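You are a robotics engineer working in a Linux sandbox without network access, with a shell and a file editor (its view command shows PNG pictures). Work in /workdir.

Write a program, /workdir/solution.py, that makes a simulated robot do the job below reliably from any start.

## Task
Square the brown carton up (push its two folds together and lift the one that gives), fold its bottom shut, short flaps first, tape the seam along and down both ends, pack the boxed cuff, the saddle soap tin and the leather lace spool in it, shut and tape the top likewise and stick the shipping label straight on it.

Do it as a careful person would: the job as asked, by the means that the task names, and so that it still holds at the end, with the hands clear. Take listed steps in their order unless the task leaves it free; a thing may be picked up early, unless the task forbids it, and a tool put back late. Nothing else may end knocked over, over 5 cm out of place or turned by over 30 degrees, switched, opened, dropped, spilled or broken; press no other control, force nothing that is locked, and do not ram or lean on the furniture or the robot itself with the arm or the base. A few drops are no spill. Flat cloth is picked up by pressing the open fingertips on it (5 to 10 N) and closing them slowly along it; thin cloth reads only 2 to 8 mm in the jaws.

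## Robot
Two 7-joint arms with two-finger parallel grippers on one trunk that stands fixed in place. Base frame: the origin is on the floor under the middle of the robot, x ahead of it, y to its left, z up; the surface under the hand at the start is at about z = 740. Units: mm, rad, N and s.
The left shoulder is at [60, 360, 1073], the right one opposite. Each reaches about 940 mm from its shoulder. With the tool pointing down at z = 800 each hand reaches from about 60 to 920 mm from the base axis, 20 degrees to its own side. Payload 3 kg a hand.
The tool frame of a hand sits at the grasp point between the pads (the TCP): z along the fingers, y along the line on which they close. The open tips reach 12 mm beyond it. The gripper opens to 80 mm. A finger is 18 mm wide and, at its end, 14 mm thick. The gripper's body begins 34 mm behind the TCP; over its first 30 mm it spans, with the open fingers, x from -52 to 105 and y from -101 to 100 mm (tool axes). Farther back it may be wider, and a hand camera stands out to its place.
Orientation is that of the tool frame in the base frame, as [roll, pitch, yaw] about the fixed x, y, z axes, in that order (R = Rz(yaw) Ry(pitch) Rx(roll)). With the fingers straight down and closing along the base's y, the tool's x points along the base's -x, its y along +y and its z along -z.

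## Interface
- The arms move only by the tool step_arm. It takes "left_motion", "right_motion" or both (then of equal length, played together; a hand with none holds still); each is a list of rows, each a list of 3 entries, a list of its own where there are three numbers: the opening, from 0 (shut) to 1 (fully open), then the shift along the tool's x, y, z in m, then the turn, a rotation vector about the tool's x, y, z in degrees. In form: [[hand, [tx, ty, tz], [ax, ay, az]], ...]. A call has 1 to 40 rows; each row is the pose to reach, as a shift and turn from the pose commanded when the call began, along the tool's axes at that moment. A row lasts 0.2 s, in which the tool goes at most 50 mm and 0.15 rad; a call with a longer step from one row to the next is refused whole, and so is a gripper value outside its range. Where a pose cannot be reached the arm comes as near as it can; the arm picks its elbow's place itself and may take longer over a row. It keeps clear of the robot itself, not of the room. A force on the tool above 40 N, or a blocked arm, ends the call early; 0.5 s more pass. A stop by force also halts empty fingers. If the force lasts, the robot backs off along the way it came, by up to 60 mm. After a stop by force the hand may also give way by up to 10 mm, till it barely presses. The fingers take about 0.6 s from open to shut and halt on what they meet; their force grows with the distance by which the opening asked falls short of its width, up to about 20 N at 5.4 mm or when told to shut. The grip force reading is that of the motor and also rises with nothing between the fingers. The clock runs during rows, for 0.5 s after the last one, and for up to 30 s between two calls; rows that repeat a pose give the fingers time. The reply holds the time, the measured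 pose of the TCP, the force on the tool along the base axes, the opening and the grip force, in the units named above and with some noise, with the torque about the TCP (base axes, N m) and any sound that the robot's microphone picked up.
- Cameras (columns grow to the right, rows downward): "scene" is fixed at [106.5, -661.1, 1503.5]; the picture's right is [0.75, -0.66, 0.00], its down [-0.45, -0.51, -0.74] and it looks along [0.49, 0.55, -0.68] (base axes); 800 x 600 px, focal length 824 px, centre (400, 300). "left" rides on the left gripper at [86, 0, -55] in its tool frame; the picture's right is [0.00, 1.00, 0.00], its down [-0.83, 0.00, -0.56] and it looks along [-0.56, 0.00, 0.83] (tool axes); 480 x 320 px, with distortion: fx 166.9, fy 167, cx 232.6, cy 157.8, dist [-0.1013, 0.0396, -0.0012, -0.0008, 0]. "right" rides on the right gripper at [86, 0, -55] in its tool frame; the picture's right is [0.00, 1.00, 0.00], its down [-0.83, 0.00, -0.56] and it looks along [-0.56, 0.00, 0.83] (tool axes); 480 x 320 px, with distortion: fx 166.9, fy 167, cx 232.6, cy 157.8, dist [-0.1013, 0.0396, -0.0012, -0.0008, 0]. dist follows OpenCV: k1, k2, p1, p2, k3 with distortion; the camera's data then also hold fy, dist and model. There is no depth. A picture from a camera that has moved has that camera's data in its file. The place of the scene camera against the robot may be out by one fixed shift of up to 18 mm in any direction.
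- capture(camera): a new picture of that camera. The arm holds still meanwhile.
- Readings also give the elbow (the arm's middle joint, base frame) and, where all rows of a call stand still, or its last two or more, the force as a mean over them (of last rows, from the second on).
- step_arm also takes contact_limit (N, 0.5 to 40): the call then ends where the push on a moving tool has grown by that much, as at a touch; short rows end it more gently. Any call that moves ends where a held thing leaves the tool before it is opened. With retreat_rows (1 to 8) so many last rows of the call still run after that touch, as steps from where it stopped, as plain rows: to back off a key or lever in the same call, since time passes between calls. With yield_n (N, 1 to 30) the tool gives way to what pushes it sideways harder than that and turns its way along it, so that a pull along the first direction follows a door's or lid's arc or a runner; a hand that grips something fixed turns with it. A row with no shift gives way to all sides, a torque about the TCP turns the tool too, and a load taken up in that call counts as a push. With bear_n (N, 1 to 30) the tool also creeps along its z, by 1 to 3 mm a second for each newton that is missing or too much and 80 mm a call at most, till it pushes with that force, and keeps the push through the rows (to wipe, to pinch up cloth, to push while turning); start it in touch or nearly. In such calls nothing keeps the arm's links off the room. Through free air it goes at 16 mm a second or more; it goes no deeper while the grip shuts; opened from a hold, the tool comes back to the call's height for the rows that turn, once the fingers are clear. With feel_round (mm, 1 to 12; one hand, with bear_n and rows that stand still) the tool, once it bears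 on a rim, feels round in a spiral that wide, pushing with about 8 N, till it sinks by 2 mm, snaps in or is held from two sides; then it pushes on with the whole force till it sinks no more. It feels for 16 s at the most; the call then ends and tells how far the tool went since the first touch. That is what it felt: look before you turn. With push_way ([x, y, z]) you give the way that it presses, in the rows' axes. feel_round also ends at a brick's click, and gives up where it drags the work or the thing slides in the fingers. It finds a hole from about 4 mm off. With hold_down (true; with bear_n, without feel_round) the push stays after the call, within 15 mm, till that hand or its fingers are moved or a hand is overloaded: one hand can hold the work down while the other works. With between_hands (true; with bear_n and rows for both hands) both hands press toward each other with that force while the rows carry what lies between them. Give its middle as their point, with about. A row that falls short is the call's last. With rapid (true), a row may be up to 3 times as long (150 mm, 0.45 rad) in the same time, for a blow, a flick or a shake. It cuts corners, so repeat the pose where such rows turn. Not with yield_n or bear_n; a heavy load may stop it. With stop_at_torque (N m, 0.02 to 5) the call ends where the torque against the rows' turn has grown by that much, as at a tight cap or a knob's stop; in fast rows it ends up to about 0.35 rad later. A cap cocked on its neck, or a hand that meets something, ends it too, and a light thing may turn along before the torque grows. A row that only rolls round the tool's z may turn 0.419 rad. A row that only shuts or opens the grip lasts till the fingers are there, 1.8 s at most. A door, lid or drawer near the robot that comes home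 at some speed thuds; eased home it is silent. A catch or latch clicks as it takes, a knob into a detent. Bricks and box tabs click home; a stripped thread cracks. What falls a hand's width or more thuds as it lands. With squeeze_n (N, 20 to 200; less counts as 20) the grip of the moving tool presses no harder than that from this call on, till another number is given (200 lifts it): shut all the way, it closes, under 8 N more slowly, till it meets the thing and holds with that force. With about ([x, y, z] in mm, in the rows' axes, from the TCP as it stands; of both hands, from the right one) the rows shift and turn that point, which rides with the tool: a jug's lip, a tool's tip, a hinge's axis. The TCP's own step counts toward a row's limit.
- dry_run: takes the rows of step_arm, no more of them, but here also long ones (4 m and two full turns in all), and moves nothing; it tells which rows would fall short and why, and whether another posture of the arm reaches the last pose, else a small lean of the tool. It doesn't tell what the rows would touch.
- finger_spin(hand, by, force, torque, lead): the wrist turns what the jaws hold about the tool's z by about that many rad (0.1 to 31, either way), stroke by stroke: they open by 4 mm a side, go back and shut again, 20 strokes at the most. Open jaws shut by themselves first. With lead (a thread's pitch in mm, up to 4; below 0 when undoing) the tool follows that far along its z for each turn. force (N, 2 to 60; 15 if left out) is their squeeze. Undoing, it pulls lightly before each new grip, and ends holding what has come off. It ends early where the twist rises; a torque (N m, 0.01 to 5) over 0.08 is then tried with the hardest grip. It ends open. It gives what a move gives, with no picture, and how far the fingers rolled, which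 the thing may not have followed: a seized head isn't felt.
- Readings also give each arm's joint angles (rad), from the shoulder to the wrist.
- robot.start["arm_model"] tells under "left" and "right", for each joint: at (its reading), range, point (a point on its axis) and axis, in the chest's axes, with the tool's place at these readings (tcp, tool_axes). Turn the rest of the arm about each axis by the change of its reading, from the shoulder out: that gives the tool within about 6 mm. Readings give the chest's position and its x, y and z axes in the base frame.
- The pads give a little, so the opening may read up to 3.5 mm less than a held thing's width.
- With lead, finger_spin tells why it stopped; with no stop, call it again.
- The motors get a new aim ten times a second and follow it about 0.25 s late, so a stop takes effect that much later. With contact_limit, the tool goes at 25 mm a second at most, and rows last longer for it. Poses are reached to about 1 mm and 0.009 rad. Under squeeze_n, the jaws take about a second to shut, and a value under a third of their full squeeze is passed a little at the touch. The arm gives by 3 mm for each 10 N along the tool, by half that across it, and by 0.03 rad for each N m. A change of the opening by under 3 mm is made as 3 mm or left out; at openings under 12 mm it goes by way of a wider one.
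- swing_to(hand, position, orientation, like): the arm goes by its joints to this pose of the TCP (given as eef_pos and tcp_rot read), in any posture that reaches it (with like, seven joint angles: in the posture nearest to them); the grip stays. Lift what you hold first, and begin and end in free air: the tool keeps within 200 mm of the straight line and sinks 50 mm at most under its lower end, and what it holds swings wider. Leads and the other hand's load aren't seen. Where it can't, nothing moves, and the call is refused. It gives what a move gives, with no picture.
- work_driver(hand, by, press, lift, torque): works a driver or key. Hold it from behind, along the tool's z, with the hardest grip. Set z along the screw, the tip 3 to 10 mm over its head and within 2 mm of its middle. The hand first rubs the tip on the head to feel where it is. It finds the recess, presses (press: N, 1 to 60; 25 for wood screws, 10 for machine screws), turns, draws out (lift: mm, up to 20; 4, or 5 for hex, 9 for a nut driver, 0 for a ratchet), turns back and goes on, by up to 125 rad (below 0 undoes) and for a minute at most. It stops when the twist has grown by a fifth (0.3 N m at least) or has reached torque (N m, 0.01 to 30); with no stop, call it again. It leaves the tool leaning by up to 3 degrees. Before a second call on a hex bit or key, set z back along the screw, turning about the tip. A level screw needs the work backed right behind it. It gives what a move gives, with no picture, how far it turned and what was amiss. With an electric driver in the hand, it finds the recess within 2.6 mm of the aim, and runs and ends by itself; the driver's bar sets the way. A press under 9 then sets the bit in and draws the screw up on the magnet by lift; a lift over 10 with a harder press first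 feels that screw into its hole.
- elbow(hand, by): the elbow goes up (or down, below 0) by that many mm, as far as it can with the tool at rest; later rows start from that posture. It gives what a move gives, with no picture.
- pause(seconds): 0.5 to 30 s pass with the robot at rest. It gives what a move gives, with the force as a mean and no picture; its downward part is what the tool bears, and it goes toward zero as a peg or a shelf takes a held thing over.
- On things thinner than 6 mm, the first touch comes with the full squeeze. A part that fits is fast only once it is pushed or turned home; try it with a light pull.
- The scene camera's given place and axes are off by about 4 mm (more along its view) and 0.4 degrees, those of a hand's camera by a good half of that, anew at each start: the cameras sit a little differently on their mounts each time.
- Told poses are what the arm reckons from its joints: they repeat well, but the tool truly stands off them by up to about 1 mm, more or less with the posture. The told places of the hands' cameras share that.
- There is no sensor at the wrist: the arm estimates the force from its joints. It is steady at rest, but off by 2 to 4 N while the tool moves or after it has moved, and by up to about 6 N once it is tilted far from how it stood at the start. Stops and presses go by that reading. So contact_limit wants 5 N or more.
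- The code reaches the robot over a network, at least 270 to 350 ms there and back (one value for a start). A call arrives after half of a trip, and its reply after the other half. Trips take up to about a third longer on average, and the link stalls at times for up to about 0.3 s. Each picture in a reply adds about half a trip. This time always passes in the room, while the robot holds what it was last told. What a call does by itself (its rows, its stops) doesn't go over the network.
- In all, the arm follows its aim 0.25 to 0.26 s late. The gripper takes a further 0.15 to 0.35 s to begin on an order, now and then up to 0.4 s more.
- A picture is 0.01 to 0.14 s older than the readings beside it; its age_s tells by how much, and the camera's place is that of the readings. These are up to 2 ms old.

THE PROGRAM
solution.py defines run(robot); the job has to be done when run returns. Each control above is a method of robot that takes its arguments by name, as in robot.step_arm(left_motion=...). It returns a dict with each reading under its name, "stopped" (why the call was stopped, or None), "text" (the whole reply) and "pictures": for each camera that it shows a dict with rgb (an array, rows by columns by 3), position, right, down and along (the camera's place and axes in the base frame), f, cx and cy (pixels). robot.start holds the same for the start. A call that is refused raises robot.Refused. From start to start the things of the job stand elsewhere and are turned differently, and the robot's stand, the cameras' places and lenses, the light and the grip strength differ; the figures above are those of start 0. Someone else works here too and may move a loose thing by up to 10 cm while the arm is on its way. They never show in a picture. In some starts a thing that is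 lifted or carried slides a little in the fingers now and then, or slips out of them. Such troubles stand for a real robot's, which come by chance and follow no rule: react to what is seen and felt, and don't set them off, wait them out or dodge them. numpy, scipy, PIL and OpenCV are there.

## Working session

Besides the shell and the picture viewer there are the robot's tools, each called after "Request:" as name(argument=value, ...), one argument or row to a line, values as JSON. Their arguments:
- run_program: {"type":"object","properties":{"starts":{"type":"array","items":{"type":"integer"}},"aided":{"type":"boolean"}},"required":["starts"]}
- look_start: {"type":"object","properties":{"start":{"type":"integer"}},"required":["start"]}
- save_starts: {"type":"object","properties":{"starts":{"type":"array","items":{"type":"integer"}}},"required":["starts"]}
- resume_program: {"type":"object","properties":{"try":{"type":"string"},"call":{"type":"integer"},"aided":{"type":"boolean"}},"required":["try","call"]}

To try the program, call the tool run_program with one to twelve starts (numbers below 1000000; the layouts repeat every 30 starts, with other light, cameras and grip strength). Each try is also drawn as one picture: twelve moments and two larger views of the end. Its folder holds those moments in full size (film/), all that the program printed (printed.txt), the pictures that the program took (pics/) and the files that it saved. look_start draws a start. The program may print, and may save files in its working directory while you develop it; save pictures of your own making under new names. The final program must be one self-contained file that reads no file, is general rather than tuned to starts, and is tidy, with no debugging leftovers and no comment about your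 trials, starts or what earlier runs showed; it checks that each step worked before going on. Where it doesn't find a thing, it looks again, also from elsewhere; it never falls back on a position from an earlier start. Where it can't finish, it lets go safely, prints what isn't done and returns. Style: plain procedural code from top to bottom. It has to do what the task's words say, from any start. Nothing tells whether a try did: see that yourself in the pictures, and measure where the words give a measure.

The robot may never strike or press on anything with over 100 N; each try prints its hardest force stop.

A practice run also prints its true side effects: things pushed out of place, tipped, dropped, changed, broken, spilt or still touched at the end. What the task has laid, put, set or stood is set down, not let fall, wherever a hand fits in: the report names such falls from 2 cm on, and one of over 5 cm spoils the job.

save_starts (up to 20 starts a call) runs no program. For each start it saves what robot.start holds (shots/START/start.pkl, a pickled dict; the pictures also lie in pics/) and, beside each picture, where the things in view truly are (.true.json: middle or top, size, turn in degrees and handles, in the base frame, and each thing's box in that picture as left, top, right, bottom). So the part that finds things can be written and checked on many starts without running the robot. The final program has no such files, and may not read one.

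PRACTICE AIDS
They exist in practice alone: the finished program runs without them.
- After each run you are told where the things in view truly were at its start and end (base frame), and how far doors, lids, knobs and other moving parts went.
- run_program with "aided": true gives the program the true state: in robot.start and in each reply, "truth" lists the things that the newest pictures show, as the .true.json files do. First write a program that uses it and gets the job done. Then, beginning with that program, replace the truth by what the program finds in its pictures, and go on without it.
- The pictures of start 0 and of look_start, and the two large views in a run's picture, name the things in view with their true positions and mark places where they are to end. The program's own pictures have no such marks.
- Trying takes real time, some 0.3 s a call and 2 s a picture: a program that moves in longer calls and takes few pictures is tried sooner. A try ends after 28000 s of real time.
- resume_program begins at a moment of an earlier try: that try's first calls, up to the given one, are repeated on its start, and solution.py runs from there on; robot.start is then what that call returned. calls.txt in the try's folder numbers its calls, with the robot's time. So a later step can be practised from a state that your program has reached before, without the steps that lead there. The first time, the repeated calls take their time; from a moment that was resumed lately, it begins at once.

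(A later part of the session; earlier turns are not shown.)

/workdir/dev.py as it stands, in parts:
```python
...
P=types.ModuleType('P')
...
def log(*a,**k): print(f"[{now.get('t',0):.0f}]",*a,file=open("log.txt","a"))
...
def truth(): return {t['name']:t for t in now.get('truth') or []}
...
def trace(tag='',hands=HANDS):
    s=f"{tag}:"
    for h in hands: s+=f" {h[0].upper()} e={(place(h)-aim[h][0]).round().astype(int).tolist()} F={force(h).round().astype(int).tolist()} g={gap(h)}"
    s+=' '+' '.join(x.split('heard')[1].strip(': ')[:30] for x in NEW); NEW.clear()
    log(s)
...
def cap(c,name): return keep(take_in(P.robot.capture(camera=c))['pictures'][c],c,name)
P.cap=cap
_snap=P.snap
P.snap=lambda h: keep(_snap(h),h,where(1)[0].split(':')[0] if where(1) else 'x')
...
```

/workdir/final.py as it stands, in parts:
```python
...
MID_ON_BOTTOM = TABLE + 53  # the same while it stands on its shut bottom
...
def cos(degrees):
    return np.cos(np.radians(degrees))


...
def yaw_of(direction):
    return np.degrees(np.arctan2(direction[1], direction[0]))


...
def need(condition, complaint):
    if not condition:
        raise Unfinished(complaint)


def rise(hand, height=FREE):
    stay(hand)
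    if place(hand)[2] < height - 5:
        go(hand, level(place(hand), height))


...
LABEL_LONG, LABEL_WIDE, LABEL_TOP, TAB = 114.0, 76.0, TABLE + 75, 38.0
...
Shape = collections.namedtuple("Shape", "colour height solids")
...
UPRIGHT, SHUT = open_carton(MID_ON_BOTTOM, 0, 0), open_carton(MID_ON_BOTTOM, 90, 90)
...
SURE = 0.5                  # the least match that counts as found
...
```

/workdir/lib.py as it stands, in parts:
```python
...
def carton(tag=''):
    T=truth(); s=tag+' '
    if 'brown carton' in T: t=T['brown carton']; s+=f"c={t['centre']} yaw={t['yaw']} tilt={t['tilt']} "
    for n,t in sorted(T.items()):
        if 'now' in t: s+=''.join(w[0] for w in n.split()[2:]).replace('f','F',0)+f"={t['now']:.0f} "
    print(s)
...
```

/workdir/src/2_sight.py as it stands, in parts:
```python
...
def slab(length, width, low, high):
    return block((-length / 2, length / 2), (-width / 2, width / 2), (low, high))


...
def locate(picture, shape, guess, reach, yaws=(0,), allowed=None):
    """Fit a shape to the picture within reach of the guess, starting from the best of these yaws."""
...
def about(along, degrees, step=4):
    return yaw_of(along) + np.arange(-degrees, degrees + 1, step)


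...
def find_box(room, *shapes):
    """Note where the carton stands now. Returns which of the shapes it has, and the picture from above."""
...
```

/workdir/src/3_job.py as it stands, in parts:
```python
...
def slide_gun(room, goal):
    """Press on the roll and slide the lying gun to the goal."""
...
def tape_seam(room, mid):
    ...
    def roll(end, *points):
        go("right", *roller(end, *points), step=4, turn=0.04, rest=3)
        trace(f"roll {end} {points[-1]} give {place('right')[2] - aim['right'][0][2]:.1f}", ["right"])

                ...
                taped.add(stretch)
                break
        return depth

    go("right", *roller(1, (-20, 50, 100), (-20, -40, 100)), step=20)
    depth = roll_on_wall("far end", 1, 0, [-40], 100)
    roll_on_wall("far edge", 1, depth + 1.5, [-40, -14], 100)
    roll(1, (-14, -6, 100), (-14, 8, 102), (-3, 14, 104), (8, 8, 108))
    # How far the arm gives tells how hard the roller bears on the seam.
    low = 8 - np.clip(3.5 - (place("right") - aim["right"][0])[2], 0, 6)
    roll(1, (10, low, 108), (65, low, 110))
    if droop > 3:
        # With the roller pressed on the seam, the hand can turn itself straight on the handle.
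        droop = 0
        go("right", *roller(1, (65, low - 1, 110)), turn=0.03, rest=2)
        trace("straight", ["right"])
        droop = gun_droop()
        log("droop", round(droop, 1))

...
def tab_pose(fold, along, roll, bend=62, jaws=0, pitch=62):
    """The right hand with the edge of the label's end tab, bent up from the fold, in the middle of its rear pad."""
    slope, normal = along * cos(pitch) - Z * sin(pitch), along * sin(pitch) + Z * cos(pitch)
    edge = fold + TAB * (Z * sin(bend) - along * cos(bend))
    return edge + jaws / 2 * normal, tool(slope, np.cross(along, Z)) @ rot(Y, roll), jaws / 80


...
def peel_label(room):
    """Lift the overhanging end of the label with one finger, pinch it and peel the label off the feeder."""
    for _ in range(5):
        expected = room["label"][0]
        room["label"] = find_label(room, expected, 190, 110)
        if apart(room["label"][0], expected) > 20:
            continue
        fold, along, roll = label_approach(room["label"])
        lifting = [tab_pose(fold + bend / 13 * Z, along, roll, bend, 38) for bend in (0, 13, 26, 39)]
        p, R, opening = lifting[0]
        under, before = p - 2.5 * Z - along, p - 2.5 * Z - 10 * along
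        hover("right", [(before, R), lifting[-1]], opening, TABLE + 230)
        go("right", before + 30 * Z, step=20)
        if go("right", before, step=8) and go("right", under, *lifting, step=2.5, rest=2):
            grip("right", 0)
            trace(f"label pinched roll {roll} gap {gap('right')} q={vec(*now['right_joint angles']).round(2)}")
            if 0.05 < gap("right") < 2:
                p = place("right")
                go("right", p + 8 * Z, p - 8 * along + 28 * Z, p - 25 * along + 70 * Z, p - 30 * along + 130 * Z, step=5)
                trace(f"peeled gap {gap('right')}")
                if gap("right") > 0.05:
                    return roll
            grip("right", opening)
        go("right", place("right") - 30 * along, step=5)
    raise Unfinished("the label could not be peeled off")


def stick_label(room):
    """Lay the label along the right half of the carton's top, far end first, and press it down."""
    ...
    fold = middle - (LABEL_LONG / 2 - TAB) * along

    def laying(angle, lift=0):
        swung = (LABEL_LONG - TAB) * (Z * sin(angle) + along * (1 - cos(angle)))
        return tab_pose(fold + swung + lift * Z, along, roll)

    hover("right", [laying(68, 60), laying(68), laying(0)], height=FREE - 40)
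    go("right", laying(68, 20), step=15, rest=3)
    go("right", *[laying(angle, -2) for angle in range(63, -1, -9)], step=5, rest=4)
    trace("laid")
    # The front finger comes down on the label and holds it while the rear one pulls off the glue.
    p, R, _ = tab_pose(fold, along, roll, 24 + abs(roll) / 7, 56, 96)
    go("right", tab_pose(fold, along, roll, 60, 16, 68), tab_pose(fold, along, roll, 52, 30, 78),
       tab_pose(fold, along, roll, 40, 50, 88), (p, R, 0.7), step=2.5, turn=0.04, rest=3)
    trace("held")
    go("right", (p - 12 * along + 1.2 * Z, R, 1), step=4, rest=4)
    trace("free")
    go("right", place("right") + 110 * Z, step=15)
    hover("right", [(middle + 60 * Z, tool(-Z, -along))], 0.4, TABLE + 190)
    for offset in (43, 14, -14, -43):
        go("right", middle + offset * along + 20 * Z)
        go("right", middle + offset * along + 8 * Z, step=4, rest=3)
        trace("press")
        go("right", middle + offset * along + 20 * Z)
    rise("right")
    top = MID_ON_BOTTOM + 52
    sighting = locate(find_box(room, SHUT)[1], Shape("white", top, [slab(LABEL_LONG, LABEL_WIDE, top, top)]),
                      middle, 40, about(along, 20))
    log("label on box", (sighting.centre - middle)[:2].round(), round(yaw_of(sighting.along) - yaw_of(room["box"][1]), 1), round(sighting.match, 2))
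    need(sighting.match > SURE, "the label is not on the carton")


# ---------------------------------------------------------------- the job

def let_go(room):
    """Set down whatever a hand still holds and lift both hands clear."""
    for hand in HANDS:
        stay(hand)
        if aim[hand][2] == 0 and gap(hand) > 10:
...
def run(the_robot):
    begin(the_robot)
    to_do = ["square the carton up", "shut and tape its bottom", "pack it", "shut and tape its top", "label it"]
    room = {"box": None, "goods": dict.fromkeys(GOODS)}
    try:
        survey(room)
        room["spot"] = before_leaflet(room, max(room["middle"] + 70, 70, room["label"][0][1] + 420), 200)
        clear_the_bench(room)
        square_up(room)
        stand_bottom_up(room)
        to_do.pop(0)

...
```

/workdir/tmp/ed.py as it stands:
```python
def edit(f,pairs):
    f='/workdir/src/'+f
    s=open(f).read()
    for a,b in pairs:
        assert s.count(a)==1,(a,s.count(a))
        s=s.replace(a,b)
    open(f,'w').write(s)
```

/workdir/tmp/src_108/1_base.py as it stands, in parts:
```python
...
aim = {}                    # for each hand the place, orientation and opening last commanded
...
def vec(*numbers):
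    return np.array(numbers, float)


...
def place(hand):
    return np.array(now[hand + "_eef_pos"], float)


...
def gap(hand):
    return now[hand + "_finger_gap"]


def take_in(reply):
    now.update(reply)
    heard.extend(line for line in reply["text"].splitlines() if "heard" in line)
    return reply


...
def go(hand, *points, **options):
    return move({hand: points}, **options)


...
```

```bash
cd /workdir/tmp; cat > e1.py <<'E'
from ed import edit
edit('1_base.py',[
('''def take_in(reply):''','''def give(hand):
    """How far the hand stands above the place commanded. That tells how hard it bears on something."""
    return place(hand)[2] - aim[hand][0][2]


def take_in(reply):'''),
])
edit('3_job.py',[
('''    # How far the arm gives tells how hard the roller bears on the seam.
    low = 8 - np.clip(3.5 - (place("right") - aim["right"][0])[2], 0, 6)
''','''    low = 8 - np.clip(3.5 - give("right"), 0, 6)  # the roller's height at which it bears well on the seam
'''),
('''        trace(f"roll {end} {points[-1]} give {place('right')[2] - aim['right'][0][2]:.1f}", ["right"])''',
 '''        trace(f"roll {end} {points[-1][0]} give {give('right'):.1f}", ["right"])'''),
('''    go("right", *[laying(angle, -2) for angle in range(63, -1, -9)], step=5, rest=4)
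    trace("laid")
''','''    go("right", *[laying(angle, -2) for angle in range(63, -1, -9)], step=5, rest=4)
    # The deeper the label sits in the jaws, the lower the hand has to go till its fold bears on the carton.
    sunk = 0
    while give("right") < 1.3 and sunk < 14:
        sunk += 1.5
        go("right", laying(0, -2 - sunk), rest=3)
    trace(f"laid sunk {sunk}", ["right"])
'''),
('''    go("right", tab_pose(fold, along, roll, 60, 16, 68), tab_pose(fold, along, roll, 52, 30, 78),
       tab_pose(fold, along, roll, 40, 50, 88), (p, R, 0.7), step=2.5, turn=0.04, rest=3)
''','''    opening = [tab_pose(fold - share * sunk * Z, along, roll, *angles)
               for share, *angles in ((1, 60, 16, 68), (0.8, 52, 30, 78), (0.45, 40, 50, 88))]
    go("right", *opening, (p, R, 0.7), step=2.5, turn=0.04, rest=3)
'''),
('''                trace(f"peeled gap {gap('right')}")
''','''                trace(f"peeled gap {gap('right')}")
                cap("right", "peeled")
'''),
])
E
python e1.py; cd ..; python - <<'E'
s=open('dev.py').read()
s=s.replace("P.cap=cap\n","""def _cap(c,name):
    cap(c,name); t=truth().get('shipping label')
    if t and name=='peeled': log('label bite',round(57-np.linalg.norm(vec(*t['centre'])-place('right')),1))
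P.cap=_cap
""")
open('dev.py','w').write(s)
E
sed -n '/^def peel_label/,/^def stick_label/p' src/3_job.py | head -30; grep -n "under" tmp/src_105/3_job.py | grep before
```

```text
def peel_label(room):
    """Lift the overhanging end of the label with one finger, pinch it and peel the label off the feeder."""
    for _ in range(5):
        expected = room["label"][0]
        room["label"] = find_label(room, expected, 190, 110)
        if apart(room["label"][0], expected) > 20:
            continue
        fold, along, roll = label_approach(room["label"])
        lifting = [tab_pose(fold + bend / 13 * Z, along, roll, bend, 38) for bend in (0, 13, 26, 39)]
        p, R, opening = lifting[0]
        under, before = p - 2.5 * Z - along, p - 2.5 * Z - 10 * along
        hover("right", [(before, R), lifting[-1]], opening, TABLE + 230)
        go("right", before + 30 * Z, step=20)
        if go("right", before, step=8) and go("right", under, *lifting, step=2.5, rest=2):
            grip("right", 0)
            trace(f"label pinched roll {roll} gap {gap('right')} q={vec(*now['right_joint angles']).round(2)}")
            if 0.05 < gap("right") < 2:
                p = place("right")
                go("right", p + 8 * Z, p - 8 * along + 28 * Z, p - 25 * along + 70 * Z, p - 30 * along + 130 * Z, step=5)
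                trace(f"peeled gap {gap('right')}")
                cap("right", "peeled")
                if gap("right") > 0.05:
                    return roll
            grip("right", opening)
        go("right", place("right") - 30 * along, step=5)
    raise Unfinished("the label could not be peeled off")


def stick_label(room):
789:        under, before = p - 4 * Z, p - 4 * Z - 10 * along
792:        if go("right", before, step=8) and go("right", under, *lifting, step=2.5, rest=2):
```

```bash
cd /workdir/tmp; cat > e1.py <<'E'
from ed import edit
s=open('../src/3_job.py').read()
i=s.index('    rise("right")\n    top = MID_ON_BOTTOM + 52'); j=s.index('# ---------------------------------------------------------------- the job')
old=s[i:j]
edit('3_job.py',[
(old,'''    rise("right")


def check_label(room):
    picture, top = find_box(room, SHUT)[1], MID_ON_BOTTOM + 52
    centre, along = room["box"]
    sighting = locate(picture, Shape("white", top, [slab(LABEL_LONG, LABEL_WIDE, top, top)]),
                      centre - 34 * np.cross(Z, along), 40, about(along, 20))
    log("label on box", (sighting.centre - centre)[:2].round(), round(yaw_of(sighting.along) - yaw_of(along), 1), round(sighting.match, 2))
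    need(sighting.match > SURE, "the label is not on the carton")
    need(sighting.along @ along > cos(7), "the label is not straight")


'''),
('''        stick_label(room)
        to_do[0] = "put the tape gun back"
        slide_gun(room, room["gun home"])
''','''        stick_label(room)
        slide_gun(room, room["gun home"])
        to_do.pop()
        check_label(room)
'''),
('''    to_do = ["square the carton up", "shut and tape its bottom", "pack it", "shut and tape its top", "label it"]
''','''    to_do = ["square the carton up", "shut and tape its bottom", "pack it", "shut and tape its top", "label it",
             "leave the tape gun in its place"]
'''),
])
E
python e1.py; cd ..; cp drv.py solution.py; python build.py
```

```text
1662 lines; longest 127
```

Request:
run_program(
  starts=[249,250,251,252,253,254,255,256,257,258],
  aided=true,
)

```text
start 249: the program ran to its end; ended at 1472 s after 663 calls; force stops 0; side effects: none; picture: runs/116_start249/film.png
truly, at the start (base frame, mm): brown carton middle [410.0, 139.0, 742.0], turned -87.0 degrees; boxed cuff middle [351.0, 421.0, 758.0], turned 177.0 degrees; brown carton inside top [366.0, 137.0, 818.0], turned -87.0 degrees; saddle soap tin middle [606.0, 291.0, 753.0], turned 74.0 degrees; leather lace spool middle [384.0, 312.0, 758.0], turned 78.0 degrees; shipping label middle [545.0, -349.0, 815.0], turned -94.0 degrees; brown carton back wall middle [417.0, -11.0, 751.0], turned to 178.0 degrees (shut 90.0, open 0.0); brown carton back bottom flap middle [329.0, -15.0, 751.0], turned to 0.0 degrees (shut 90.0, open 0.0); brown carton back top flap middle [506.0, -7.0, 751.0], turned to 0.0 degrees (shut 90.0, open 0.0); brown carton front bottom flap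 middle [322.0, 135.0, 742.0], turned to 0.0 degrees (shut 90.0, open 0.0); brown carton left wall middle [409.0, 169.0, 748.0], turned to 2.0 degrees (shut 90.0, open 0.0); brown carton front top flap middle [499.0, 143.0, 742.0], turned to 0.0 degrees (shut 90.0, open 0.0); carton leaflet middle [712.0, 1.0, 873.0], turned -88.0 degrees; brown carton left bottom flap middle [324.0, 165.0, 748.0], turned to 0.0 degrees (shut 90.0, open 0.0); brown carton left top flap middle [494.0, 173.0, 748.0], turned to 0.0 degrees (shut 90.0, open 0.0); red tape gun middle [387.0, -314.0, 769.0], turned 83.0 degrees
truly, at the end (base frame, mm): brown carton middle [436.0, -7.0, 792.0], turned 180.0 degrees; shipping label middle [432.0, 40.0, 845.0], turned -90.0 degrees; red tape gun middle [389.0, -314.0, 769.0], turned 83.0 degrees; label feeder middle [570.0, -351.0, 777.0], turned -95.0 degrees; brown carton back top flap middle [431.0, 108.0, 843.0], turned to 90.2 degrees (shut 90.0, open 0.0); brown carton back wall middle [431.0, 147.0, 792.0], turned to 92.5 degrees (shut 90.0, open 0.0); brown carton right top flap middle [365.0, 72.0, 838.0], turned to 92.3 degrees (shut 90.0, open 0.0); brown carton left top flap middle [502.0, 68.0, 838.0], turned to 91.9 degrees (shut 90.0, open 0.0); brown carton front top flap middle [436.0, 31.0, 843.0], turned to 90.3 degrees (shut 90.0, open 0.0); brown carton right wall middle [327.0, 70.0, 792.0], turned to 87.5 degrees (shut 90.0, open 0.0)
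truly, parts that move: brown carton back wall turns from 90 (shut) to 0 (open) degrees: 178 at the start, 45 to 178 on the way, 92.5 at the end; brown carton back bottom flap turns from 90 (shut) to 0 (open) degrees: 0 at the start, 0 to 90.4 on the way, 90 at the end; brown carton back top flap turns from 90 (shut) to 0 (open) degrees: 0 at the start, -68.4 to 90.4 on the way, 90.2 at the end; brown carton front bottom flap turns from 90 (shut) to 0 (open) degrees: 0 at the start, 0 to 90.4 on the way, 90 at the end; brown carton left wall turns from 90 (shut) to 0 (open) degrees: 2 at the start, 2 to 135 on the way, 87.5 at the end; brown carton front top flap turns from 90 (shut) to 0 (open) degrees: 0 at the start, -67.3 to 90.4 on the way, 90.3 at the end; brown carton left bottom flap turns from 90 (shut) to 0 (open) degrees: 0 at the start, 0 to 151.6 on the way, 89.7 at the end; brown carton left top flap turns from 90 (shut) to 0 (open) degrees: 0 at the start, -1 to 151.6 on the way, 91.9 at the end
The carton is packed, taped and labelled.

start 250: the program ran to its end; ended at 1418 s after 629 calls; force stops 0; side effects: none; picture: runs/116_start250/film.png
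truly, at the start (base frame, mm): brown carton middle [528.0, -76.0, 742.0], turned -108.0 degrees; boxed cuff middle [355.0, 135.0, 758.0], turned 90.0 degrees; brown carton inside top [486.0, -62.0, 818.0], turned -108.0 degrees; saddle soap tin middle [514.0, 161.0, 753.0], turned -1.0 degrees; leather lace spool middle [530.0, 363.0, 758.0], turned -140.0 degrees; shipping label middle [606.0, -406.0, 815.0], turned -94.0 degrees; brown carton back wall middle [480.0, -219.0, 751.0], turned to 178.0 degrees (shut 90.0, open 0.0); brown carton back bottom flap middle [396.0, -190.0, 751.0], turned to 0.0 degrees (shut 90.0, open 0.0); brown carton back top flap middle [565.0, -247.0, 751.0], turned to 0.0 degrees (shut 90.0, open 0.0); brown carton left wall middle [537.0, -48.0, 748.0], turned to 2.0 degrees (shut 90.0, open 0.0); brown carton front bottom flap middle [444.0, -48.0, 742.0], turned to 0.0 degrees (shut 90.0, open 0.0); brown carton front top flap middle [612.0, -104.0, 742.0], turned to 0.0 degrees (shut 90.0, open 0.0); brown carton left bottom flap middle [457.0, -21.0, 748.0], turned to 0.0 degrees (shut 90.0, open 0.0); brown carton left top flap middle [618.0, -75.0, 748.0], turned to 0.0 degrees (shut 90.0, open 0.0); card bundle middle [790.0, 325.0, 761.0], turned -90.0 degrees; label feeder middle [632.0, -408.0, 777.0], turned -94.0 degrees
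truly, at the end (base frame, mm): brown carton middle [499.0, -3.0, 792.0], turned -180.0 degrees; shipping label middle [498.0, 41.0, 845.0], turned -90.0 degrees; red tape gun middle [403.0, -481.0, 769.0], turned 70.0 degrees; brown carton back top flap middle [492.0, 112.0, 843.0], turned to 90.2 degrees (shut 90.0, open 0.0); brown carton back wall middle [492.0, 150.0, 792.0], turned to 92.5 degrees (shut 90.0, open 0.0); label feeder middle [632.0, -408.0, 777.0], turned -94.0 degrees; brown carton right top flap middle [426.0, 75.0, 837.0], turned to 93.4 degrees (shut 90.0, open 0.0); brown carton right wall middle [388.0, 73.0, 792.0], turned to 87.5 degrees (shut 90.0, open 0.0); brown carton left top flap middle [564.0, 72.0, 839.0], turned to 90.3 degrees (shut 90.0, open 0.0); brown carton front top flap middle [498.0, 35.0, 843.0], turned to 90.3 degrees (shut 90.0, open 0.0)
truly, parts that move: brown carton back wall turns from 90 (shut) to 0 (open) degrees: 178 at the start, 45 to 178 on the way, 92.5 at the end; brown carton back bottom flap turns from 90 (shut) to 0 (open) degrees: 0 at the start, -0.4 to 90.4 on the way, 90 at the end; brown carton back top flap turns from 90 (shut) to 0 (open) degrees: 0 at the start, -67.4 to 90.4 on the way, 90.2 at the end; brown carton left wall turns from 90 (shut) to 0 (open) degrees: 2 at the start, 2 to 135 on the way, 87.5 at the end; brown carton front bottom flap turns from 90 (shut) to 0 (open) degrees: 0 at the start, 0 to 90.4 on the way, 90 at the end; brown carton front top flap turns from 90 (shut) to 0 (open) degrees: 0 at the start, -66.8 to 90.4 on the way, 90.3 at the end; brown carton left bottom flap turns from 90 (shut) to 0 (open) degrees: 0 at the start, 0 to 154.2 on the way, 90.5 at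 the end; brown carton left top flap turns from 90 (shut) to 0 (open) degrees: 0 at the start, -0.7 to 148.8 on the way, 90.3 at the end
[868] !! ['pick_up:850', 'set_down_inside:1440'] stopped in row 4 (left hand): the held thing left the tool; the commanded pose is now the  []
[884] !! ['pick_up:850', 'set_down_inside:1440'] stopped in row 4 (left hand): the held thing left the tool; the commanded pose is now the  []
[996] !! ['rise:258', 'find_box:710'] None ['d as far as the arm can: row 4 (row 4: the arm is stretched; short by 21.0 mm and 0.0 rad)']
The carton is packed, taped and labelled.

start 251: the program ran to its end; ended at 1436 s after 620 calls; force stops 0; side effects: none; picture: runs/116_start251/film.png
truly, at the start (base frame, mm): boxed cuff middle [485.0, 183.0, 758.0], turned -171.0 degrees; brown carton inside top [486.0, 26.0, 818.0], turned -162.0 degrees; saddle soap tin middle [403.0, 265.0, 753.0], turned -158.0 degrees; leather lace spool middle [463.0, 357.0, 758.0], turned -100.0 degrees; shipping label middle [510.0, -365.0, 815.0], turned -90.0 degrees; brown carton left top flap middle [554.0, -89.0, 748.0], turned to 0.0 degrees (shut 90.0, open 0.0); brown carton front top flap middle [527.0, -102.0, 742.0], turned to 0.0 degrees (shut 90.0, open 0.0); brown carton back top flap middle [384.0, -147.0, 751.0], turned to 0.0 degrees (shut 90.0, open 0.0); brown carton left wall middle [528.0, -8.0, 748.0], turned to 2.0 degrees (shut 90.0, open 0.0); brown carton right top flap middle [354.0, -153.0, 744.0], turned to -0.0 degrees (shut 90.0, open 0.0); brown carton back wall middle [357.0, -63.0, 751.0], turned to 178.0 degrees (shut 90.0, open 0.0); label feeder middle [536.0, -365.0, 777.0], turned -90.0 degrees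; brown carton right wall middle [328.0, -72.0, 744.0], turned to 2.0 degrees (shut 90.0, open 0.0); carton leaflet middle [769.0, -15.0, 873.0], turned -90.0 degrees; brown carton left bottom flap middle [502.0, 73.0, 748.0], turned to 0.0 degrees (shut 90.0, open 0.0); brown carton front bottom flap middle [473.0, 68.0, 742.0], turned to 0.0 degrees (shut 90.0, open 0.0)
truly, at the end (base frame, mm): brown carton middle [474.0, -1.0, 792.0], turned 180.0 degrees; shipping label middle [475.0, 44.0, 845.0], turned -91.0 degrees; red tape gun middle [336.0, -377.0, 769.0], turned 88.0 degrees; label feeder middle [536.0, -365.0, 777.0], turned -90.0 degrees; brown carton back top flap middle [469.0, 114.0, 843.0], turned to 90.3 degrees (shut 90.0, open 0.0); brown carton back wall middle [469.0, 153.0, 792.0], turned to 92.5 degrees (shut 90.0, open 0.0); brown carton right top flap middle [403.0, 78.0, 837.0], turned to 93.9 degrees (shut 90.0, open 0.0); brown carton left top flap middle [540.0, 74.0, 839.0], turned to 90.1 degrees (shut 90.0, open 0.0); brown carton right wall middle [365.0, 77.0, 792.0], turned to 87.5 degrees (shut 90.0, open 0.0); brown carton front top flap middle [474.0, 37.0, 843.0], turned to 90.3 degrees (shut 90.0, open 0.0)
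truly, parts that move: brown carton left top flap turns from 90 (shut) to 0 (open) degrees: 0 at the start, -1.5 to 148.5 on the way, 90.1 at the end; brown carton front top flap turns from 90 (shut) to 0 (open) degrees: 0 at the start, -66.3 to 90.4 on the way, 90.3 at the end; brown carton back top flap turns from 90 (shut) to 0 (open) degrees: 0 at the start, -67.3 to 90.4 on the way, 90.3 at the end; brown carton left wall turns from 90 (shut) to 0 (open) degrees: 2 at the start, 2 to 135 on the way, 87.5 at the end; brown carton right top flap turns from 90 (shut) to 0 (open) degrees: -0 at the start, -0.1 to 154.7 on the way, 93.9 at the end; brown carton back wall turns from 90 (shut) to 0 (open) degrees: 178 at the start, 45 to 178 on the way, 92.5 at the end; brown carton right wall turns from 90 (shut) to 0 (open) degrees: 2 at the start, 2 to 135 on the way, 87.5 at the end; brown carton left bottom flap turns from 90 (shut) to 0 (open) degrees: 0 at the start, 0 to 153.1 on the way, 89.7 at the end
The carton is packed, taped and labelled.

start 252: the program ran to its end; ended at 1410 s after 613 calls; force stops 0; side effects: none; picture: runs/116_start252/film.png
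truly, at the start (base frame, mm): brown carton middle [381.0, 202.0, 742.0], turned -97.0 degrees; boxed cuff middle [598.0, 256.0, 758.0], turned -72.0 degrees; brown carton inside top [337.0, 207.0, 818.0], turned -97.0 degrees; saddle soap tin middle [469.0, 357.0, 753.0], turned -92.0 degrees; leather lace spool middle [321.0, 435.0, 758.0], turned 46.0 degrees; shipping label middle [454.0, -284.0, 815.0], turned -88.0 degrees; brown carton back top flap middle [452.0, 43.0, 751.0], turned to 0.0 degrees (shut 90.0, open 0.0); brown carton back wall middle [364.0, 53.0, 751.0], turned to 178.0 degrees (shut 90.0, open 0.0); brown carton back bottom flap middle [276.0, 63.0, 751.0], turned to 0.0 degrees (shut 90.0, open 0.0); brown carton left wall middle [385.0, 232.0, 748.0], turned to 2.0 degrees (shut 90.0, open 0.0); brown carton left top flap middle [469.0, 222.0, 748.0], turned to 0.0 degrees (shut 90.0, open 0.0); card bundle middle [740.0, 525.0, 761.0], turned -90.0 degrees; brown carton front top flap middle [469.0, 191.0, 742.0], turned to 0.0 degrees (shut 90.0, open 0.0); brown carton left bottom flap middle [300.0, 241.0, 748.0], turned to 0.0 degrees (shut 90.0, open 0.0); brown carton front bottom flap middle [293.0, 212.0, 742.0], turned to 0.0 degrees (shut 90.0, open 0.0); carton leaflet middle [761.0, 79.0, 873.0], turned -89.0 degrees
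truly, at the end (base frame, mm): brown carton middle [463.0, 90.0, 792.0], turned 180.0 degrees; shipping label middle [460.0, 132.0, 845.0], turned -91.0 degrees; brown carton back top flap middle [458.0, 205.0, 843.0], turned to 90.2 degrees (shut 90.0, open 0.0); brown carton right top flap middle [392.0, 168.0, 838.0], turned to 92.3 degrees (shut 90.0, open 0.0); brown carton back wall middle [458.0, 243.0, 792.0], turned to 92.4 degrees (shut 90.0, open 0.0); label feeder middle [480.0, -283.0, 777.0], turned -88.0 degrees; red tape gun middle [317.0, -321.0, 769.0], turned 90.0 degrees; brown carton left top flap middle [529.0, 165.0, 838.0], turned to 92.0 degrees (shut 90.0, open 0.0); brown carton front top flap middle [463.0, 128.0, 843.0], turned to 90.3 degrees (shut 90.0, open 0.0); brown carton right wall middle [354.0, 167.0, 792.0], turned to 87.6 degrees (shut 90.0, open 0.0); brown carton left wall middle [568.0, 166.0, 792.0], turned to 87.6 degrees (shut 90.0, open 0.0)
truly, parts that move: brown carton back top flap turns from 90 (shut) to 0 (open) degrees: 0 at the start, -67.4 to 90.4 on the way, 90.2 at the end; brown carton back wall turns from 90 (shut) to 0 (open) degrees: 178 at the start, 45 to 178 on the way, 92.4 at the end; brown carton back bottom flap turns from 90 (shut) to 0 (open) degrees: 0 at the start, 0 to 90.4 on the way, 90 at the end; brown carton left wall turns from 90 (shut) to 0 (open) degrees: 2 at the start, 2 to 135 on the way, 87.6 at the end; brown carton left top flap turns from 90 (shut) to 0 (open) degrees: 0 at the start, -1.5 to 151.8 on the way, 92 at the end; brown carton front top flap turns from 90 (shut) to 0 (open) degrees: 0 at the start, -67.2 to 90.4 on the way, 90.3 at the end; brown carton left bottom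 flap turns from 90 (shut) to 0 (open) degrees: 0 at the start, 0 to 151.9 on the way, 89.7 at the end; brown carton front bottom flap turns from 90 (shut) to 0 (open) degrees: 0 at the start, 0 to 90.4 on the way, 90 at the end
The carton is packed, taped and labelled.

start 253: the program ran to its end; ended at 1414 s after 602 calls; force stops 0; side effects: none; picture: runs/116_start253/film.png
truly, at the start (base frame, mm): brown carton middle [410.0, 28.0, 742.0], turned -92.0 degrees; boxed cuff middle [369.0, 320.0, 758.0], turned -160.0 degrees; brown carton inside top [365.0, 30.0, 818.0], turned -92.0 degrees; saddle soap tin middle [438.0, 214.0, 753.0], turned -69.0 degrees; leather lace spool middle [495.0, 434.0, 758.0], turned -32.0 degrees; shipping label middle [591.0, -433.0, 815.0], turned -124.0 degrees; carton leaflet middle [792.0, -54.0, 873.0], turned -101.0 degrees; brown carton back top flap middle [492.0, -126.0, 751.0], turned to 0.0 degrees (shut 90.0, open 0.0); brown carton front top flap middle [498.0, 24.0, 742.0], turned to 0.0 degrees (shut 90.0, open 0.0); brown carton left top flap middle [496.0, 54.0, 748.0], turned to 0.0 degrees (shut 90.0, open 0.0); brown carton back wall middle [403.0, -122.0, 751.0], turned to 178.0 degrees (shut 90.0, open 0.0); brown carton left wall middle [411.0, 58.0, 748.0], turned to 2.0 degrees (shut 90.0, open 0.0); brown carton back bottom flap middle [315.0, -118.0, 751.0], turned to 0.0 degrees (shut 90.0, open 0.0); label feeder middle [612.0, -448.0, 777.0], turned -124.0 degrees; brown carton left bottom flap middle [326.0, 61.0, 748.0], turned to 0.0 degrees (shut 90.0, open 0.0); brown carton front bottom flap middle [321.0, 31.0, 742.0], turned to 0.0 degrees (shut 90.0, open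 0.0)
truly, at the end (base frame, mm): brown carton middle [494.0, -5.0, 792.0], turned -179.0 degrees; shipping label middle [490.0, 40.0, 845.0], turned -89.0 degrees; red tape gun middle [398.0, -481.0, 769.0], turned 95.0 degrees; brown carton back top flap middle [487.0, 111.0, 843.0], turned to 90.2 degrees (shut 90.0, open 0.0); label feeder middle [612.0, -448.0, 777.0], turned -124.0 degrees; brown carton back wall middle [486.0, 149.0, 792.0], turned to 92.5 degrees (shut 90.0, open 0.0); brown carton right top flap middle [422.0, 73.0, 838.0], turned to 92.4 degrees (shut 90.0, open 0.0); brown carton left top flap middle [559.0, 71.0, 837.0], turned to 92.5 degrees (shut 90.0, open 0.0); brown carton right wall middle [383.0, 71.0, 792.0], turned to 87.5 degrees (shut 90.0, open 0.0); brown carton front top flap middle [494.0, 33.0, 843.0], turned to 90.3 degrees (shut 90.0, open 0.0)
truly, parts that move: brown carton back top flap turns from 90 (shut) to 0 (open) degrees: 0 at the start, -67.5 to 90.4 on the way, 90.2 at the end; brown carton front top flap turns from 90 (shut) to 0 (open) degrees: 0 at the start, -66.8 to 90.4 on the way, 90.3 at the end; brown carton left top flap turns from 90 (shut) to 0 (open) degrees: 0 at the start, -1.6 to 152.5 on the way, 92.5 at the end; brown carton back wall turns from 90 (shut) to 0 (open) degrees: 178 at the start, 45 to 178 on the way, 92.5 at the end; brown carton left wall turns from 90 (shut) to 0 (open) degrees: 2 at the start, 2 to 135 on the way, 87.5 at the end; brown carton back bottom flap turns from 90 (shut) to 0 (open) degrees: 0 at the start, -0.2 to 90.4 on the way, 90 at the end; brown carton left bottom flap turns from 90 (shut) to 0 (open) degrees: 0 at the start, 0 to 151.9 on the way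, 89.7 at the end; brown carton front bottom flap turns from 90 (shut) to 0 (open) degrees: 0 at the start, 0 to 90.4 on the way, 90 at the end
[13] !! ['find_leaflet:567', 'survey:747'] None [' as far as the arm can: row 11 (row 11: the arm is stretched; short by 6.0 mm and 0.0 rad)']
[1004] !! ['rise:258', 'find_box:710'] None ['d as far as the arm can: row 4 (row 4: the arm is stretched; short by 20.0 mm and 0.0 rad)']
The carton is packed, taped and labelled.

start 254: the program ran to its end; ended at 1441 s after 645 calls; force stops 0; side effects: none; picture: runs/116_start254/film.png
truly, at the start (base frame, mm): brown carton middle [384.0, 57.0, 742.0], turned -59.0 degrees; boxed cuff middle [520.0, 318.0, 758.0], turned 78.0 degrees; brown carton inside top [346.0, 34.0, 818.0], turned -59.0 degrees; saddle soap tin middle [346.0, 278.0, 753.0], turned -157.0 degrees; leather lace spool middle [551.0, 163.0, 758.0], turned 69.0 degrees; shipping label middle [512.0, -330.0, 815.0], turned -68.0 degrees; brown carton back wall middle [461.0, -71.0, 751.0], turned to 178.0 degrees (shut 90.0, open 0.0); brown carton back bottom flap middle [385.0, -117.0, 751.0], turned to 0.0 degrees (shut 90.0, open 0.0); brown carton back top flap middle [537.0, -26.0, 751.0], turned to 0.0 degrees (shut 90.0, open 0.0); brown carton front bottom flap middle [308.0, 12.0, 742.0], turned to 0.0 degrees (shut 90.0, open 0.0); brown carton left wall middle [369.0, 83.0, 748.0], turned to 2.0 degrees (shut 90.0, open 0.0); brown carton left bottom flap middle [296.0, 40.0, 748.0], turned to 0.0 degrees (shut 90.0, open 0.0); brown carton left top flap middle [442.0, 127.0, 748.0], turned to 0.0 degrees (shut 90.0, open 0.0); brown carton front top flap middle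 [460.0, 103.0, 742.0], turned to 0.0 degrees (shut 90.0, open 0.0); label feeder middle [536.0, -320.0, 777.0], turned -68.0 degrees; card bundle middle [740.0, 425.0, 761.0], turned -90.0 degrees
truly, at the end (base frame, mm): brown carton middle [479.0, 17.0, 792.0], turned -180.0 degrees; shipping label middle [477.0, 60.0, 845.0], turned -91.0 degrees; red tape gun middle [345.0, -376.0, 769.0], turned 93.0 degrees; label feeder middle [536.0, -320.0, 777.0], turned -68.0 degrees; brown carton back top flap middle [472.0, 133.0, 843.0], turned to 90.2 degrees (shut 90.0, open 0.0); brown carton back wall middle [472.0, 171.0, 792.0], turned to 92.5 degrees (shut 90.0, open 0.0); brown carton right top flap middle [407.0, 95.0, 838.0], turned to 91.3 degrees (shut 90.0, open 0.0); brown carton left top flap middle [544.0, 93.0, 838.0], turned to 91.2 degrees (shut 90.0, open 0.0); brown carton right wall middle [368.0, 94.0, 792.0], turned to 87.5 degrees (shut 90.0, open 0.0); brown carton front top flap middle [479.0, 55.0, 843.0], turned to 90.3 degrees (shut 90.0, open 0.0)
truly, parts that move: brown carton back wall turns from 90 (shut) to 0 (open) degrees: 178 at the start, 45 to 178 on the way, 92.5 at the end; brown carton back bottom flap turns from 90 (shut) to 0 (open) degrees: 0 at the start, 0 to 90.4 on the way, 90 at the end; brown carton back top flap turns from 90 (shut) to 0 (open) degrees: 0 at the start, -67 to 90.4 on the way, 90.2 at the end; brown carton front bottom flap turns from 90 (shut) to 0 (open) degrees: 0 at the start, 0 to 90.4 on the way, 90 at the end; brown carton left wall turns from 90 (shut) to 0 (open) degrees: 2 at the start, 2 to 135 on the way, 87.5 at the end; brown carton left bottom flap turns from 90 (shut) to 0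 (open) degrees: 0 at the start, 0 to 151.8 on the way, 89.7 at the end; brown carton left top flap turns from 90 (shut) to 0 (open) degrees: 0 at the start, -1.5 to 150.6 on the way, 91.2 at the end; brown carton front top flap turns from 90 (shut) to 0 (open) degrees: 0 at the start, -67 to 90.4 on the way, 90.3 at the end
The carton is packed, taped and labelled.

start 255: the program ran to its end; ended at 1426 s after 635 calls; force stops 0; side effects: none; picture: runs/116_start255/film.png
truly, at the start (base frame, mm): brown carton middle [479.0, 94.0, 742.0], turned -90.0 degrees; boxed cuff middle [496.0, 359.0, 758.0], turned 130.0 degrees; brown carton inside top [434.0, 93.0, 818.0], turned -90.0 degrees; saddle soap tin middle [386.0, 329.0, 753.0], turned 88.0 degrees; leather lace spool middle [618.0, 280.0, 758.0], turned 7.0 degrees; shipping label middle [524.0, -328.0, 815.0], turned -100.0 degrees; brown carton back wall middle [480.0, -56.0, 751.0], turned to 178.0 degrees (shut 90.0, open 0.0); brown carton back top flap middle [569.0, -56.0, 751.0], turned to 0.0 degrees (shut 90.0, open 0.0); brown carton back bottom flap middle [391.0, -57.0, 751.0], turned to 0.0 degrees (shut 90.0, open 0.0); brown carton left bottom flap middle [394.0, 123.0, 748.0], turned to 0.0 degrees (shut 90.0, open 0.0); brown carton left wall middle [478.0, 124.0, 748.0], turned to 2.0 degrees (shut 90.0, open 0.0); carton leaflet middle [793.0, -76.0, 873.0], turned -88.0 degrees; label feeder middle [549.0, -332.0, 777.0], turned -100.0 degrees; brown carton left top flap middle [563.0, 124.0, 748.0], turned to 0.0 degrees (shut 90.0, open 0.0); brown carton front bottom flap middle [390.0, 93.0, 742.0], turned to 0.0 degrees (shut 90.0, open 0.0);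 brown carton front top flap middle [567.0, 94.0, 742.0], turned to 0.0 degrees (shut 90.0, open 0.0)
truly, at the end (base frame, mm): brown carton middle [493.0, 16.0, 792.0], turned -179.0 degrees; shipping label middle [491.0, 60.0, 845.0], turned -89.0 degrees; red tape gun middle [357.0, -451.0, 769.0], turned 91.0 degrees; label feeder middle [549.0, -332.0, 777.0], turned -100.0 degrees; brown carton back top flap middle [485.0, 131.0, 843.0], turned to 90.3 degrees (shut 90.0, open 0.0); brown carton back wall middle [485.0, 170.0, 792.0], turned to 92.5 degrees (shut 90.0, open 0.0); brown carton right top flap middle [420.0, 93.0, 837.0], turned to 93.9 degrees (shut 90.0, open 0.0); brown carton left top flap middle [557.0, 92.0, 838.0], turned to 91.5 degrees (shut 90.0, open 0.0); brown carton right wall middle [382.0, 92.0, 792.0], turned to 87.5 degrees (shut 90.0, open 0.0); brown carton front top flap middle [492.0, 54.0, 843.0], turned to 90.3 degrees (shut 90.0, open 0.0)
truly, parts that move: brown carton back wall turns from 90 (shut) to 0 (open) degrees: 178 at the start, 45 to 178 on the way, 92.5 at the end; brown carton back top flap turns from 90 (shut) to 0 (open) degrees: 0 at the start, -67.1 to 90.4 on the way, 90.3 at the end; brown carton back bottom flap turns from 90 (shut) to 0 (open) degrees: 0 at the start, -0.3 to 90.3 on the way, 90 at the end; brown carton left bottom flap turns from 90 (shut) to 0 (open) degrees: 0 at the start, 0 to 153.7 on the way, 90.2 at the end; brown carton left wall turns from 90 (shut) to 0 (open) degrees: 2 at the start, 2 to 135 on the way, 87.5 at the end; brown carton left top flap turns from 90 (shut) to 0 (open) degrees: 0 at the start, -1.5 to 150.9 on the way, 91.5 at the end; brown carton front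 bottom flap turns from 90 (shut) to 0 (open) degrees: 0 at the start, 0 to 90.4 on the way, 90 at the end; brown carton front top flap turns from 90 (shut) to 0 (open) degrees: 0 at the start, -67.3 to 90.4 on the way, 90.3 at the end
[13] !! ['find_leaflet:567', 'survey:747'] None [' as far as the arm can: row 11 (row 11: the arm is stretched; short by 4.0 mm and 0.0 rad)']
The carton is packed, taped and labelled.

start 256: the program ran to its end; ended at 1450 s after 630 calls; force stops 0; side effects: none; picture: runs/116_start256/film.png
truly, at the start (base frame, mm): brown carton middle [461.0, 99.0, 742.0], turned -111.0 degrees; boxed cuff middle [511.0, 311.0, 758.0], turned 58.0 degrees; brown carton inside top [420.0, 115.0, 818.0], turned -111.0 degrees; saddle soap tin middle [292.0, 333.0, 753.0], turned -70.0 degrees; leather lace spool middle [425.0, 379.0, 758.0], turned -3.0 degrees; shipping label middle [510.0, -365.0, 815.0], turned -90.0 degrees; carton leaflet middle [769.0, -15.0, 873.0], turned -90.0 degrees; brown carton back top flap middle [491.0, -73.0, 751.0], turned to 0.0 degrees (shut 90.0, open 0.0); brown carton front top flap middle [544.0, 67.0, 742.0], turned to 0.0 degrees (shut 90.0, open 0.0); brown carton left top flap middle [551.0, 97.0, 748.0], turned to 0.0 degrees (shut 90.0, open 0.0); brown carton back wall middle [408.0, -41.0, 751.0], turned to 178.0 degrees (shut 90.0, open 0.0); brown carton left wall middle [472.0, 127.0, 748.0], turned to 2.0 degrees (shut 90.0, open 0.0); brown carton left bottom flap middle [393.0, 157.0, 748.0], turned to 0.0 degrees (shut 90.0, open 0.0); card bundle middle [740.0, 425.0, 761.0], turned -90.0 degrees; brown carton back bottom flap middle [325.0, -9.0, 751.0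], turned to 0.0 degrees (shut 90.0, open 0.0); brown carton front bottom flap middle [378.0, 131.0, 742.0], turned to 0.0 degrees (shut 90.0, open 0.0)
truly, at the end (base frame, mm): brown carton middle [481.0, -6.0, 792.0], turned -179.0 degrees; shipping label middle [479.0, 39.0, 845.0], turned -90.0 degrees; red tape gun middle [343.0, -377.0, 769.0], turned 87.0 degrees; label feeder middle [536.0, -365.0, 777.0], turned -90.0 degrees; brown carton back top flap middle [473.0, 109.0, 843.0], turned to 90.2 degrees (shut 90.0, open 0.0); brown carton back wall middle [472.0, 148.0, 792.0], turned to 92.5 degrees (shut 90.0, open 0.0); brown carton right top flap middle [408.0, 71.0, 837.0], turned to 93.4 degrees (shut 90.0, open 0.0); brown carton left top flap middle [545.0, 70.0, 839.0], turned to 90.2 degrees (shut 90.0, open 0.0); brown carton right wall middle [370.0, 70.0, 792.0], turned to 87.5 degrees (shut 90.0, open 0.0); brown carton front top flap middle [480.0, 32.0, 843.0], turned to 90.3 degrees (shut 90.0, open 0.0)
truly, parts that move: brown carton back top flap turns from 90 (shut) to 0 (open) degrees: 0 at the start, -66.2 to 90.4 on the way, 90.2 at the end; brown carton front top flap turns from 90 (shut) to 0 (open) degrees: 0 at the start, -66.7 to 90.4 on the way, 90.3 at the end; brown carton left top flap turns from 90 (shut) to 0 (open) degrees: 0 at the start, -0.2 to 148.7 on the way, 90.2 at the end; brown carton back wall turns from 90 (shut) to 0 (open) degrees: 178 at the start, 45 to 178 on the way, 92.5 at the end; brown carton left wall turns from 90 (shut) to 0 (open) degrees: 2 at the start, 2 to 135 on the way, 87.5 at the end; brown carton left bottom flap turns from 90 (shut) to 0 (open) degrees: 0 at the start, 0 to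 151.4 on the way, 89.7 at the end; brown carton back bottom flap turns from 90 (shut) to 0 (open) degrees: 0 at the start, -0.2 to 90.4 on the way, 90 at the end; brown carton front bottom flap turns from 90 (shut) to 0 (open) degrees: 0 at the start, 0 to 90.4 on the way, 90 at the end
[141] !! ['set_aside:899', 'clear_the_bench:914'] stopped in row 17 (left hand): the held thing left the tool; the commanded pose is now the []
The carton is packed, taped and labelled.

start 257: the program ran to its end; ended at 1413 s after 607 calls; force stops 0; side effects: none; picture: runs/116_start257/film.png
truly, at the start (base frame, mm): brown carton middle [433.0, 187.0, 742.0], turned -69.0 degrees; boxed cuff middle [402.0, 429.0, 758.0], turned 146.0 degrees; brown carton inside top [392.0, 171.0, 818.0], turned -69.0 degrees; saddle soap tin middle [581.0, 230.0, 753.0], turned -96.0 degrees; leather lace spool middle [534.0, 462.0, 758.0], turned -5.0 degrees; shipping label middle [499.0, -350.0, 815.0], turned -59.0 degrees; carton leaflet middle [740.0, 31.0, 873.0], turned -95.0 degrees; brown carton back top flap middle [569.0, 78.0, 751.0], turned to 0.0 degrees (shut 90.0, open 0.0); brown carton back wall middle [486.0, 46.0, 751.0], turned to 178.0 degrees (shut 90.0, open 0.0); brown carton left top flap middle [502.0, 245.0, 748.0], turned to 0.0 degrees (shut 90.0, open 0.0); brown carton left wall middle [423.0, 215.0, 748.0], turned to 2.0 degrees (shut 90.0, open 0.0); brown carton back bottom flap middle [403.0, 15.0, 751.0], turned to 0.0 degrees (shut 90.0, open 0.0); brown carton front top flap middle [517.0, 218.0, 742.0], turned to 0.0 degrees (shut 90.0, open 0.0); brown carton left bottom flap middle [343.0, 185.0, 748.0], turned to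 0.0 degrees (shut 90.0, open 0.0); brown carton front bottom flap middle [350.0, 155.0, 742.0], turned to 0.0 degrees (shut 90.0, open 0.0); card bundle middle [740.0, 475.0, 761.0], turned -90.0 degrees
truly, at the end (base frame, mm): brown carton middle [457.0, 37.0, 792.0], turned -178.0 degrees; shipping label middle [452.0, 75.0, 845.0], turned -90.0 degrees; brown carton back top flap middle [447.0, 152.0, 843.0], turned to 90.3 degrees (shut 90.0, open 0.0); label feeder middle [521.0, -337.0, 777.0], turned -59.0 degrees; brown carton back wall middle [446.0, 190.0, 792.0], turned to 92.5 degrees (shut 90.0, open 0.0); red tape gun middle [299.0, -264.0, 769.0], turned 90.0 degrees; brown carton right top flap middle [382.0, 113.0, 837.0], turned to 93.6 degrees (shut 90.0, open 0.0); brown carton left top flap middle [520.0, 114.0, 838.0], turned to 92.2 degrees (shut 90.0, open 0.0); brown carton front top flap middle [456.0, 75.0, 843.0], turned to 90.3 degrees (shut 90.0, open 0.0); brown carton right wall middle [344.0, 110.0, 792.0], turned to 87.5 degrees (shut 90.0, open 0.0); brown carton left wall middle [558.0, 117.0, 792.0], turned to 87.5 degrees (shut 90.0, open 0.0)
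truly, parts that move: brown carton back top flap turns from 90 (shut) to 0 (open) degrees: 0 at the start, -68.1 to 90.4 on the way, 90.3 at the end; brown carton back wall turns from 90 (shut) to 0 (open) degrees: 178 at the start, 45 to 178 on the way, 92.5 at the end; brown carton left top flap turns from 90 (shut) to 0 (open) degrees: 0 at the start, 0 to 152.5 on the way, 92.2 at the end; brown carton left wall turns from 90 (shut) to 0 (open) degrees: 2 at the start, 2 to 135 on the way, 87.5 at the end; brown carton back bottom flap turns from 90 (shut) to 0 (open) degrees: 0 at the start, 0 to 90.4 on the way, 90 at the end; brown carton front top flap turns from 90 (shut) to 0 (open) degrees: 0 at the start, -67.2 to 90.4 on the way, 90.3 at the end; brown carton left bottom flap turns from 90 (shut) to 0 (open) degrees: 0 at the start, 0 to 152.4 on the way, 89.7 at the end; brown carton front bottom flap turns from 90 (shut) to 0 (open) degrees: 0 at the start, 0 to 90.4 on the way, 90 at the end
The carton is packed, taped and labelled.

start 258: the program ran to its end; ended at 1869 s after 828 calls; force stops 1, the hardest at 92 N; side effects: order cuff on the floor; order soap on the floor; picture: runs/116_start258/film.png
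truly, at the start (base frame, mm): brown carton middle [492.0, 12.0, 742.0], turned -75.0 degrees; boxed cuff middle [311.0, 75.0, 758.0], turned 62.0 degrees; brown carton inside top [449.0, 0.0, 818.0], turned -75.0 degrees; saddle soap tin middle [502.0, 288.0, 753.0], turned 30.0 degrees; leather lace spool middle [575.0, 187.0, 758.0], turned -156.0 degrees; shipping label middle [535.0, -467.0, 815.0], turned -100.0 degrees; brown carton back bottom flap middle [445.0, -156.0, 751.0], turned to 0.0 degrees (shut 90.0, open 0.0); brown carton back wall middle [531.0, -133.0, 751.0], turned to 178.0 degrees (shut 90.0, open 0.0); brown carton back top flap middle [617.0, -110.0, 751.0], turned to 0.0 degrees (shut 90.0, open 0.0); brown carton left top flap middle [567.0, 63.0, 748.0], turned to 0.0 degrees (shut 90.0, open 0.0); brown carton front bottom flap middle [406.0, -11.0, 742.0], turned to 0.0 degrees (shut 90.0, open 0.0); brown carton left wall middle [484.0, 41.0, 748.0], turned to 2.0 degrees (shut 90.0, open 0.0); brown carton left bottom flap middle [402.0, 19.0, 748.0], turned to 0.0 degrees (shut 90.0, open 0.0); brown carton front top flap middle [578.0, 35.0, 742.0], turned to 0.0 degrees (shut 90.0, open 0.0); red tape gun middle [375.0, -460.0, 769.0], turned 86.0 degrees; card bundle middle [790.0, 375.0, 761.0], turned -90.0 degrees
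truly, at the end (base frame, mm): brown carton middle [450.0, 577.0, 834.0], turned -98.0 degrees; saddle soap tin middle [60.0, 581.0, 27.0], turned 85.0 degrees; leather lace spool middle [336.0, 658.0, 794.0], turned -8.0 degrees; shipping label middle [292.0, 426.0, 740.0], turned 82.0 degrees; red tape gun middle [378.0, -452.0, 769.0], turned 85.0 degrees; label feeder middle [561.0, -471.0, 777.0], turned -100.0 degrees
truly, parts that move: brown carton back bottom flap turns from 90 (shut) to 0 (open) degrees: 0 at the start, 0 to 133.5 on the way, 133.5 at the end; brown carton back wall turns from 90 (shut) to 0 (open) degrees: 178 at the start, 45 to 178 on the way, 92.8 at the end; brown carton back top flap turns from 90 (shut) to 0 (open) degrees: 0 at the start, -67.3 to 90.4 on the way, 64 at the end; brown carton left top flap turns from 90 (shut) to 0 (open) degrees: 0 at the start, 0 to 149.8 on the way, 9.5 at the end; brown carton front bottom flap turns from 90 (shut) to 0 (open) degrees: 0 at the start, 0 to 90.4 on the way, 71.3 at the end; brown carton left wall turns from 90 (shut) to 0 (open) degrees: 2 at the start, 2 to 135 on the way, 87.1 at the end; brown carton left bottom flap turns from 90 (shut) to 0 (open) degrees: 0 at the start, 0 to 172.2 on the way, 172.2 at the end; brown carton front top flap turns from 90 (shut) to 0 (open) degrees: 0 at the start, -66.7 to 90.4 on the way, -6.7 at the end
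[182] !! ['set_aside:899', 'clear_the_bench:914'] stopped in row 16 (left hand): the held thing left the tool; the commanded pose is now the []
[929] !! ['pick_up:850', 'set_down_inside:1440'] stopped in row 4 (left hand): the held thing left the tool; the commanded pose is now the  []
[951] !! ['set_down_inside:1447', 'pack_one:1498'] stopped in row 21 (left hand): the held thing left the tool; the commanded pose is now the []
[1090] !! ['set_down_inside:1447', 'pack_one:1498'] stopped in row 16 (left hand): the held thing left the tool; the commanded pose is now the []
[1166] !! ['set_aside:899', 'pack_one:1511'] stopped in row 6 (left hand): the held thing left the tool; the commanded pose is now the  []
[1405] !! ['rise:258', 'find_box:710'] None ['d as far as the arm can: row 4 (row 4: the arm is stretched; short by 22.0 mm and 0.0 rad)']
[1775] !! ['stick_label:1615', 'run:1680'] stopped in row 11 (right hand): the force on the tool passed its limit at 92 N (the readin []
prog.py:430: RuntimeWarning: invalid value encountered in divide
  return np.float32(mask / mask.sum() - band / band.sum())
Stopped because the carton was not found in the shape it should have. Not done: label it.
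```

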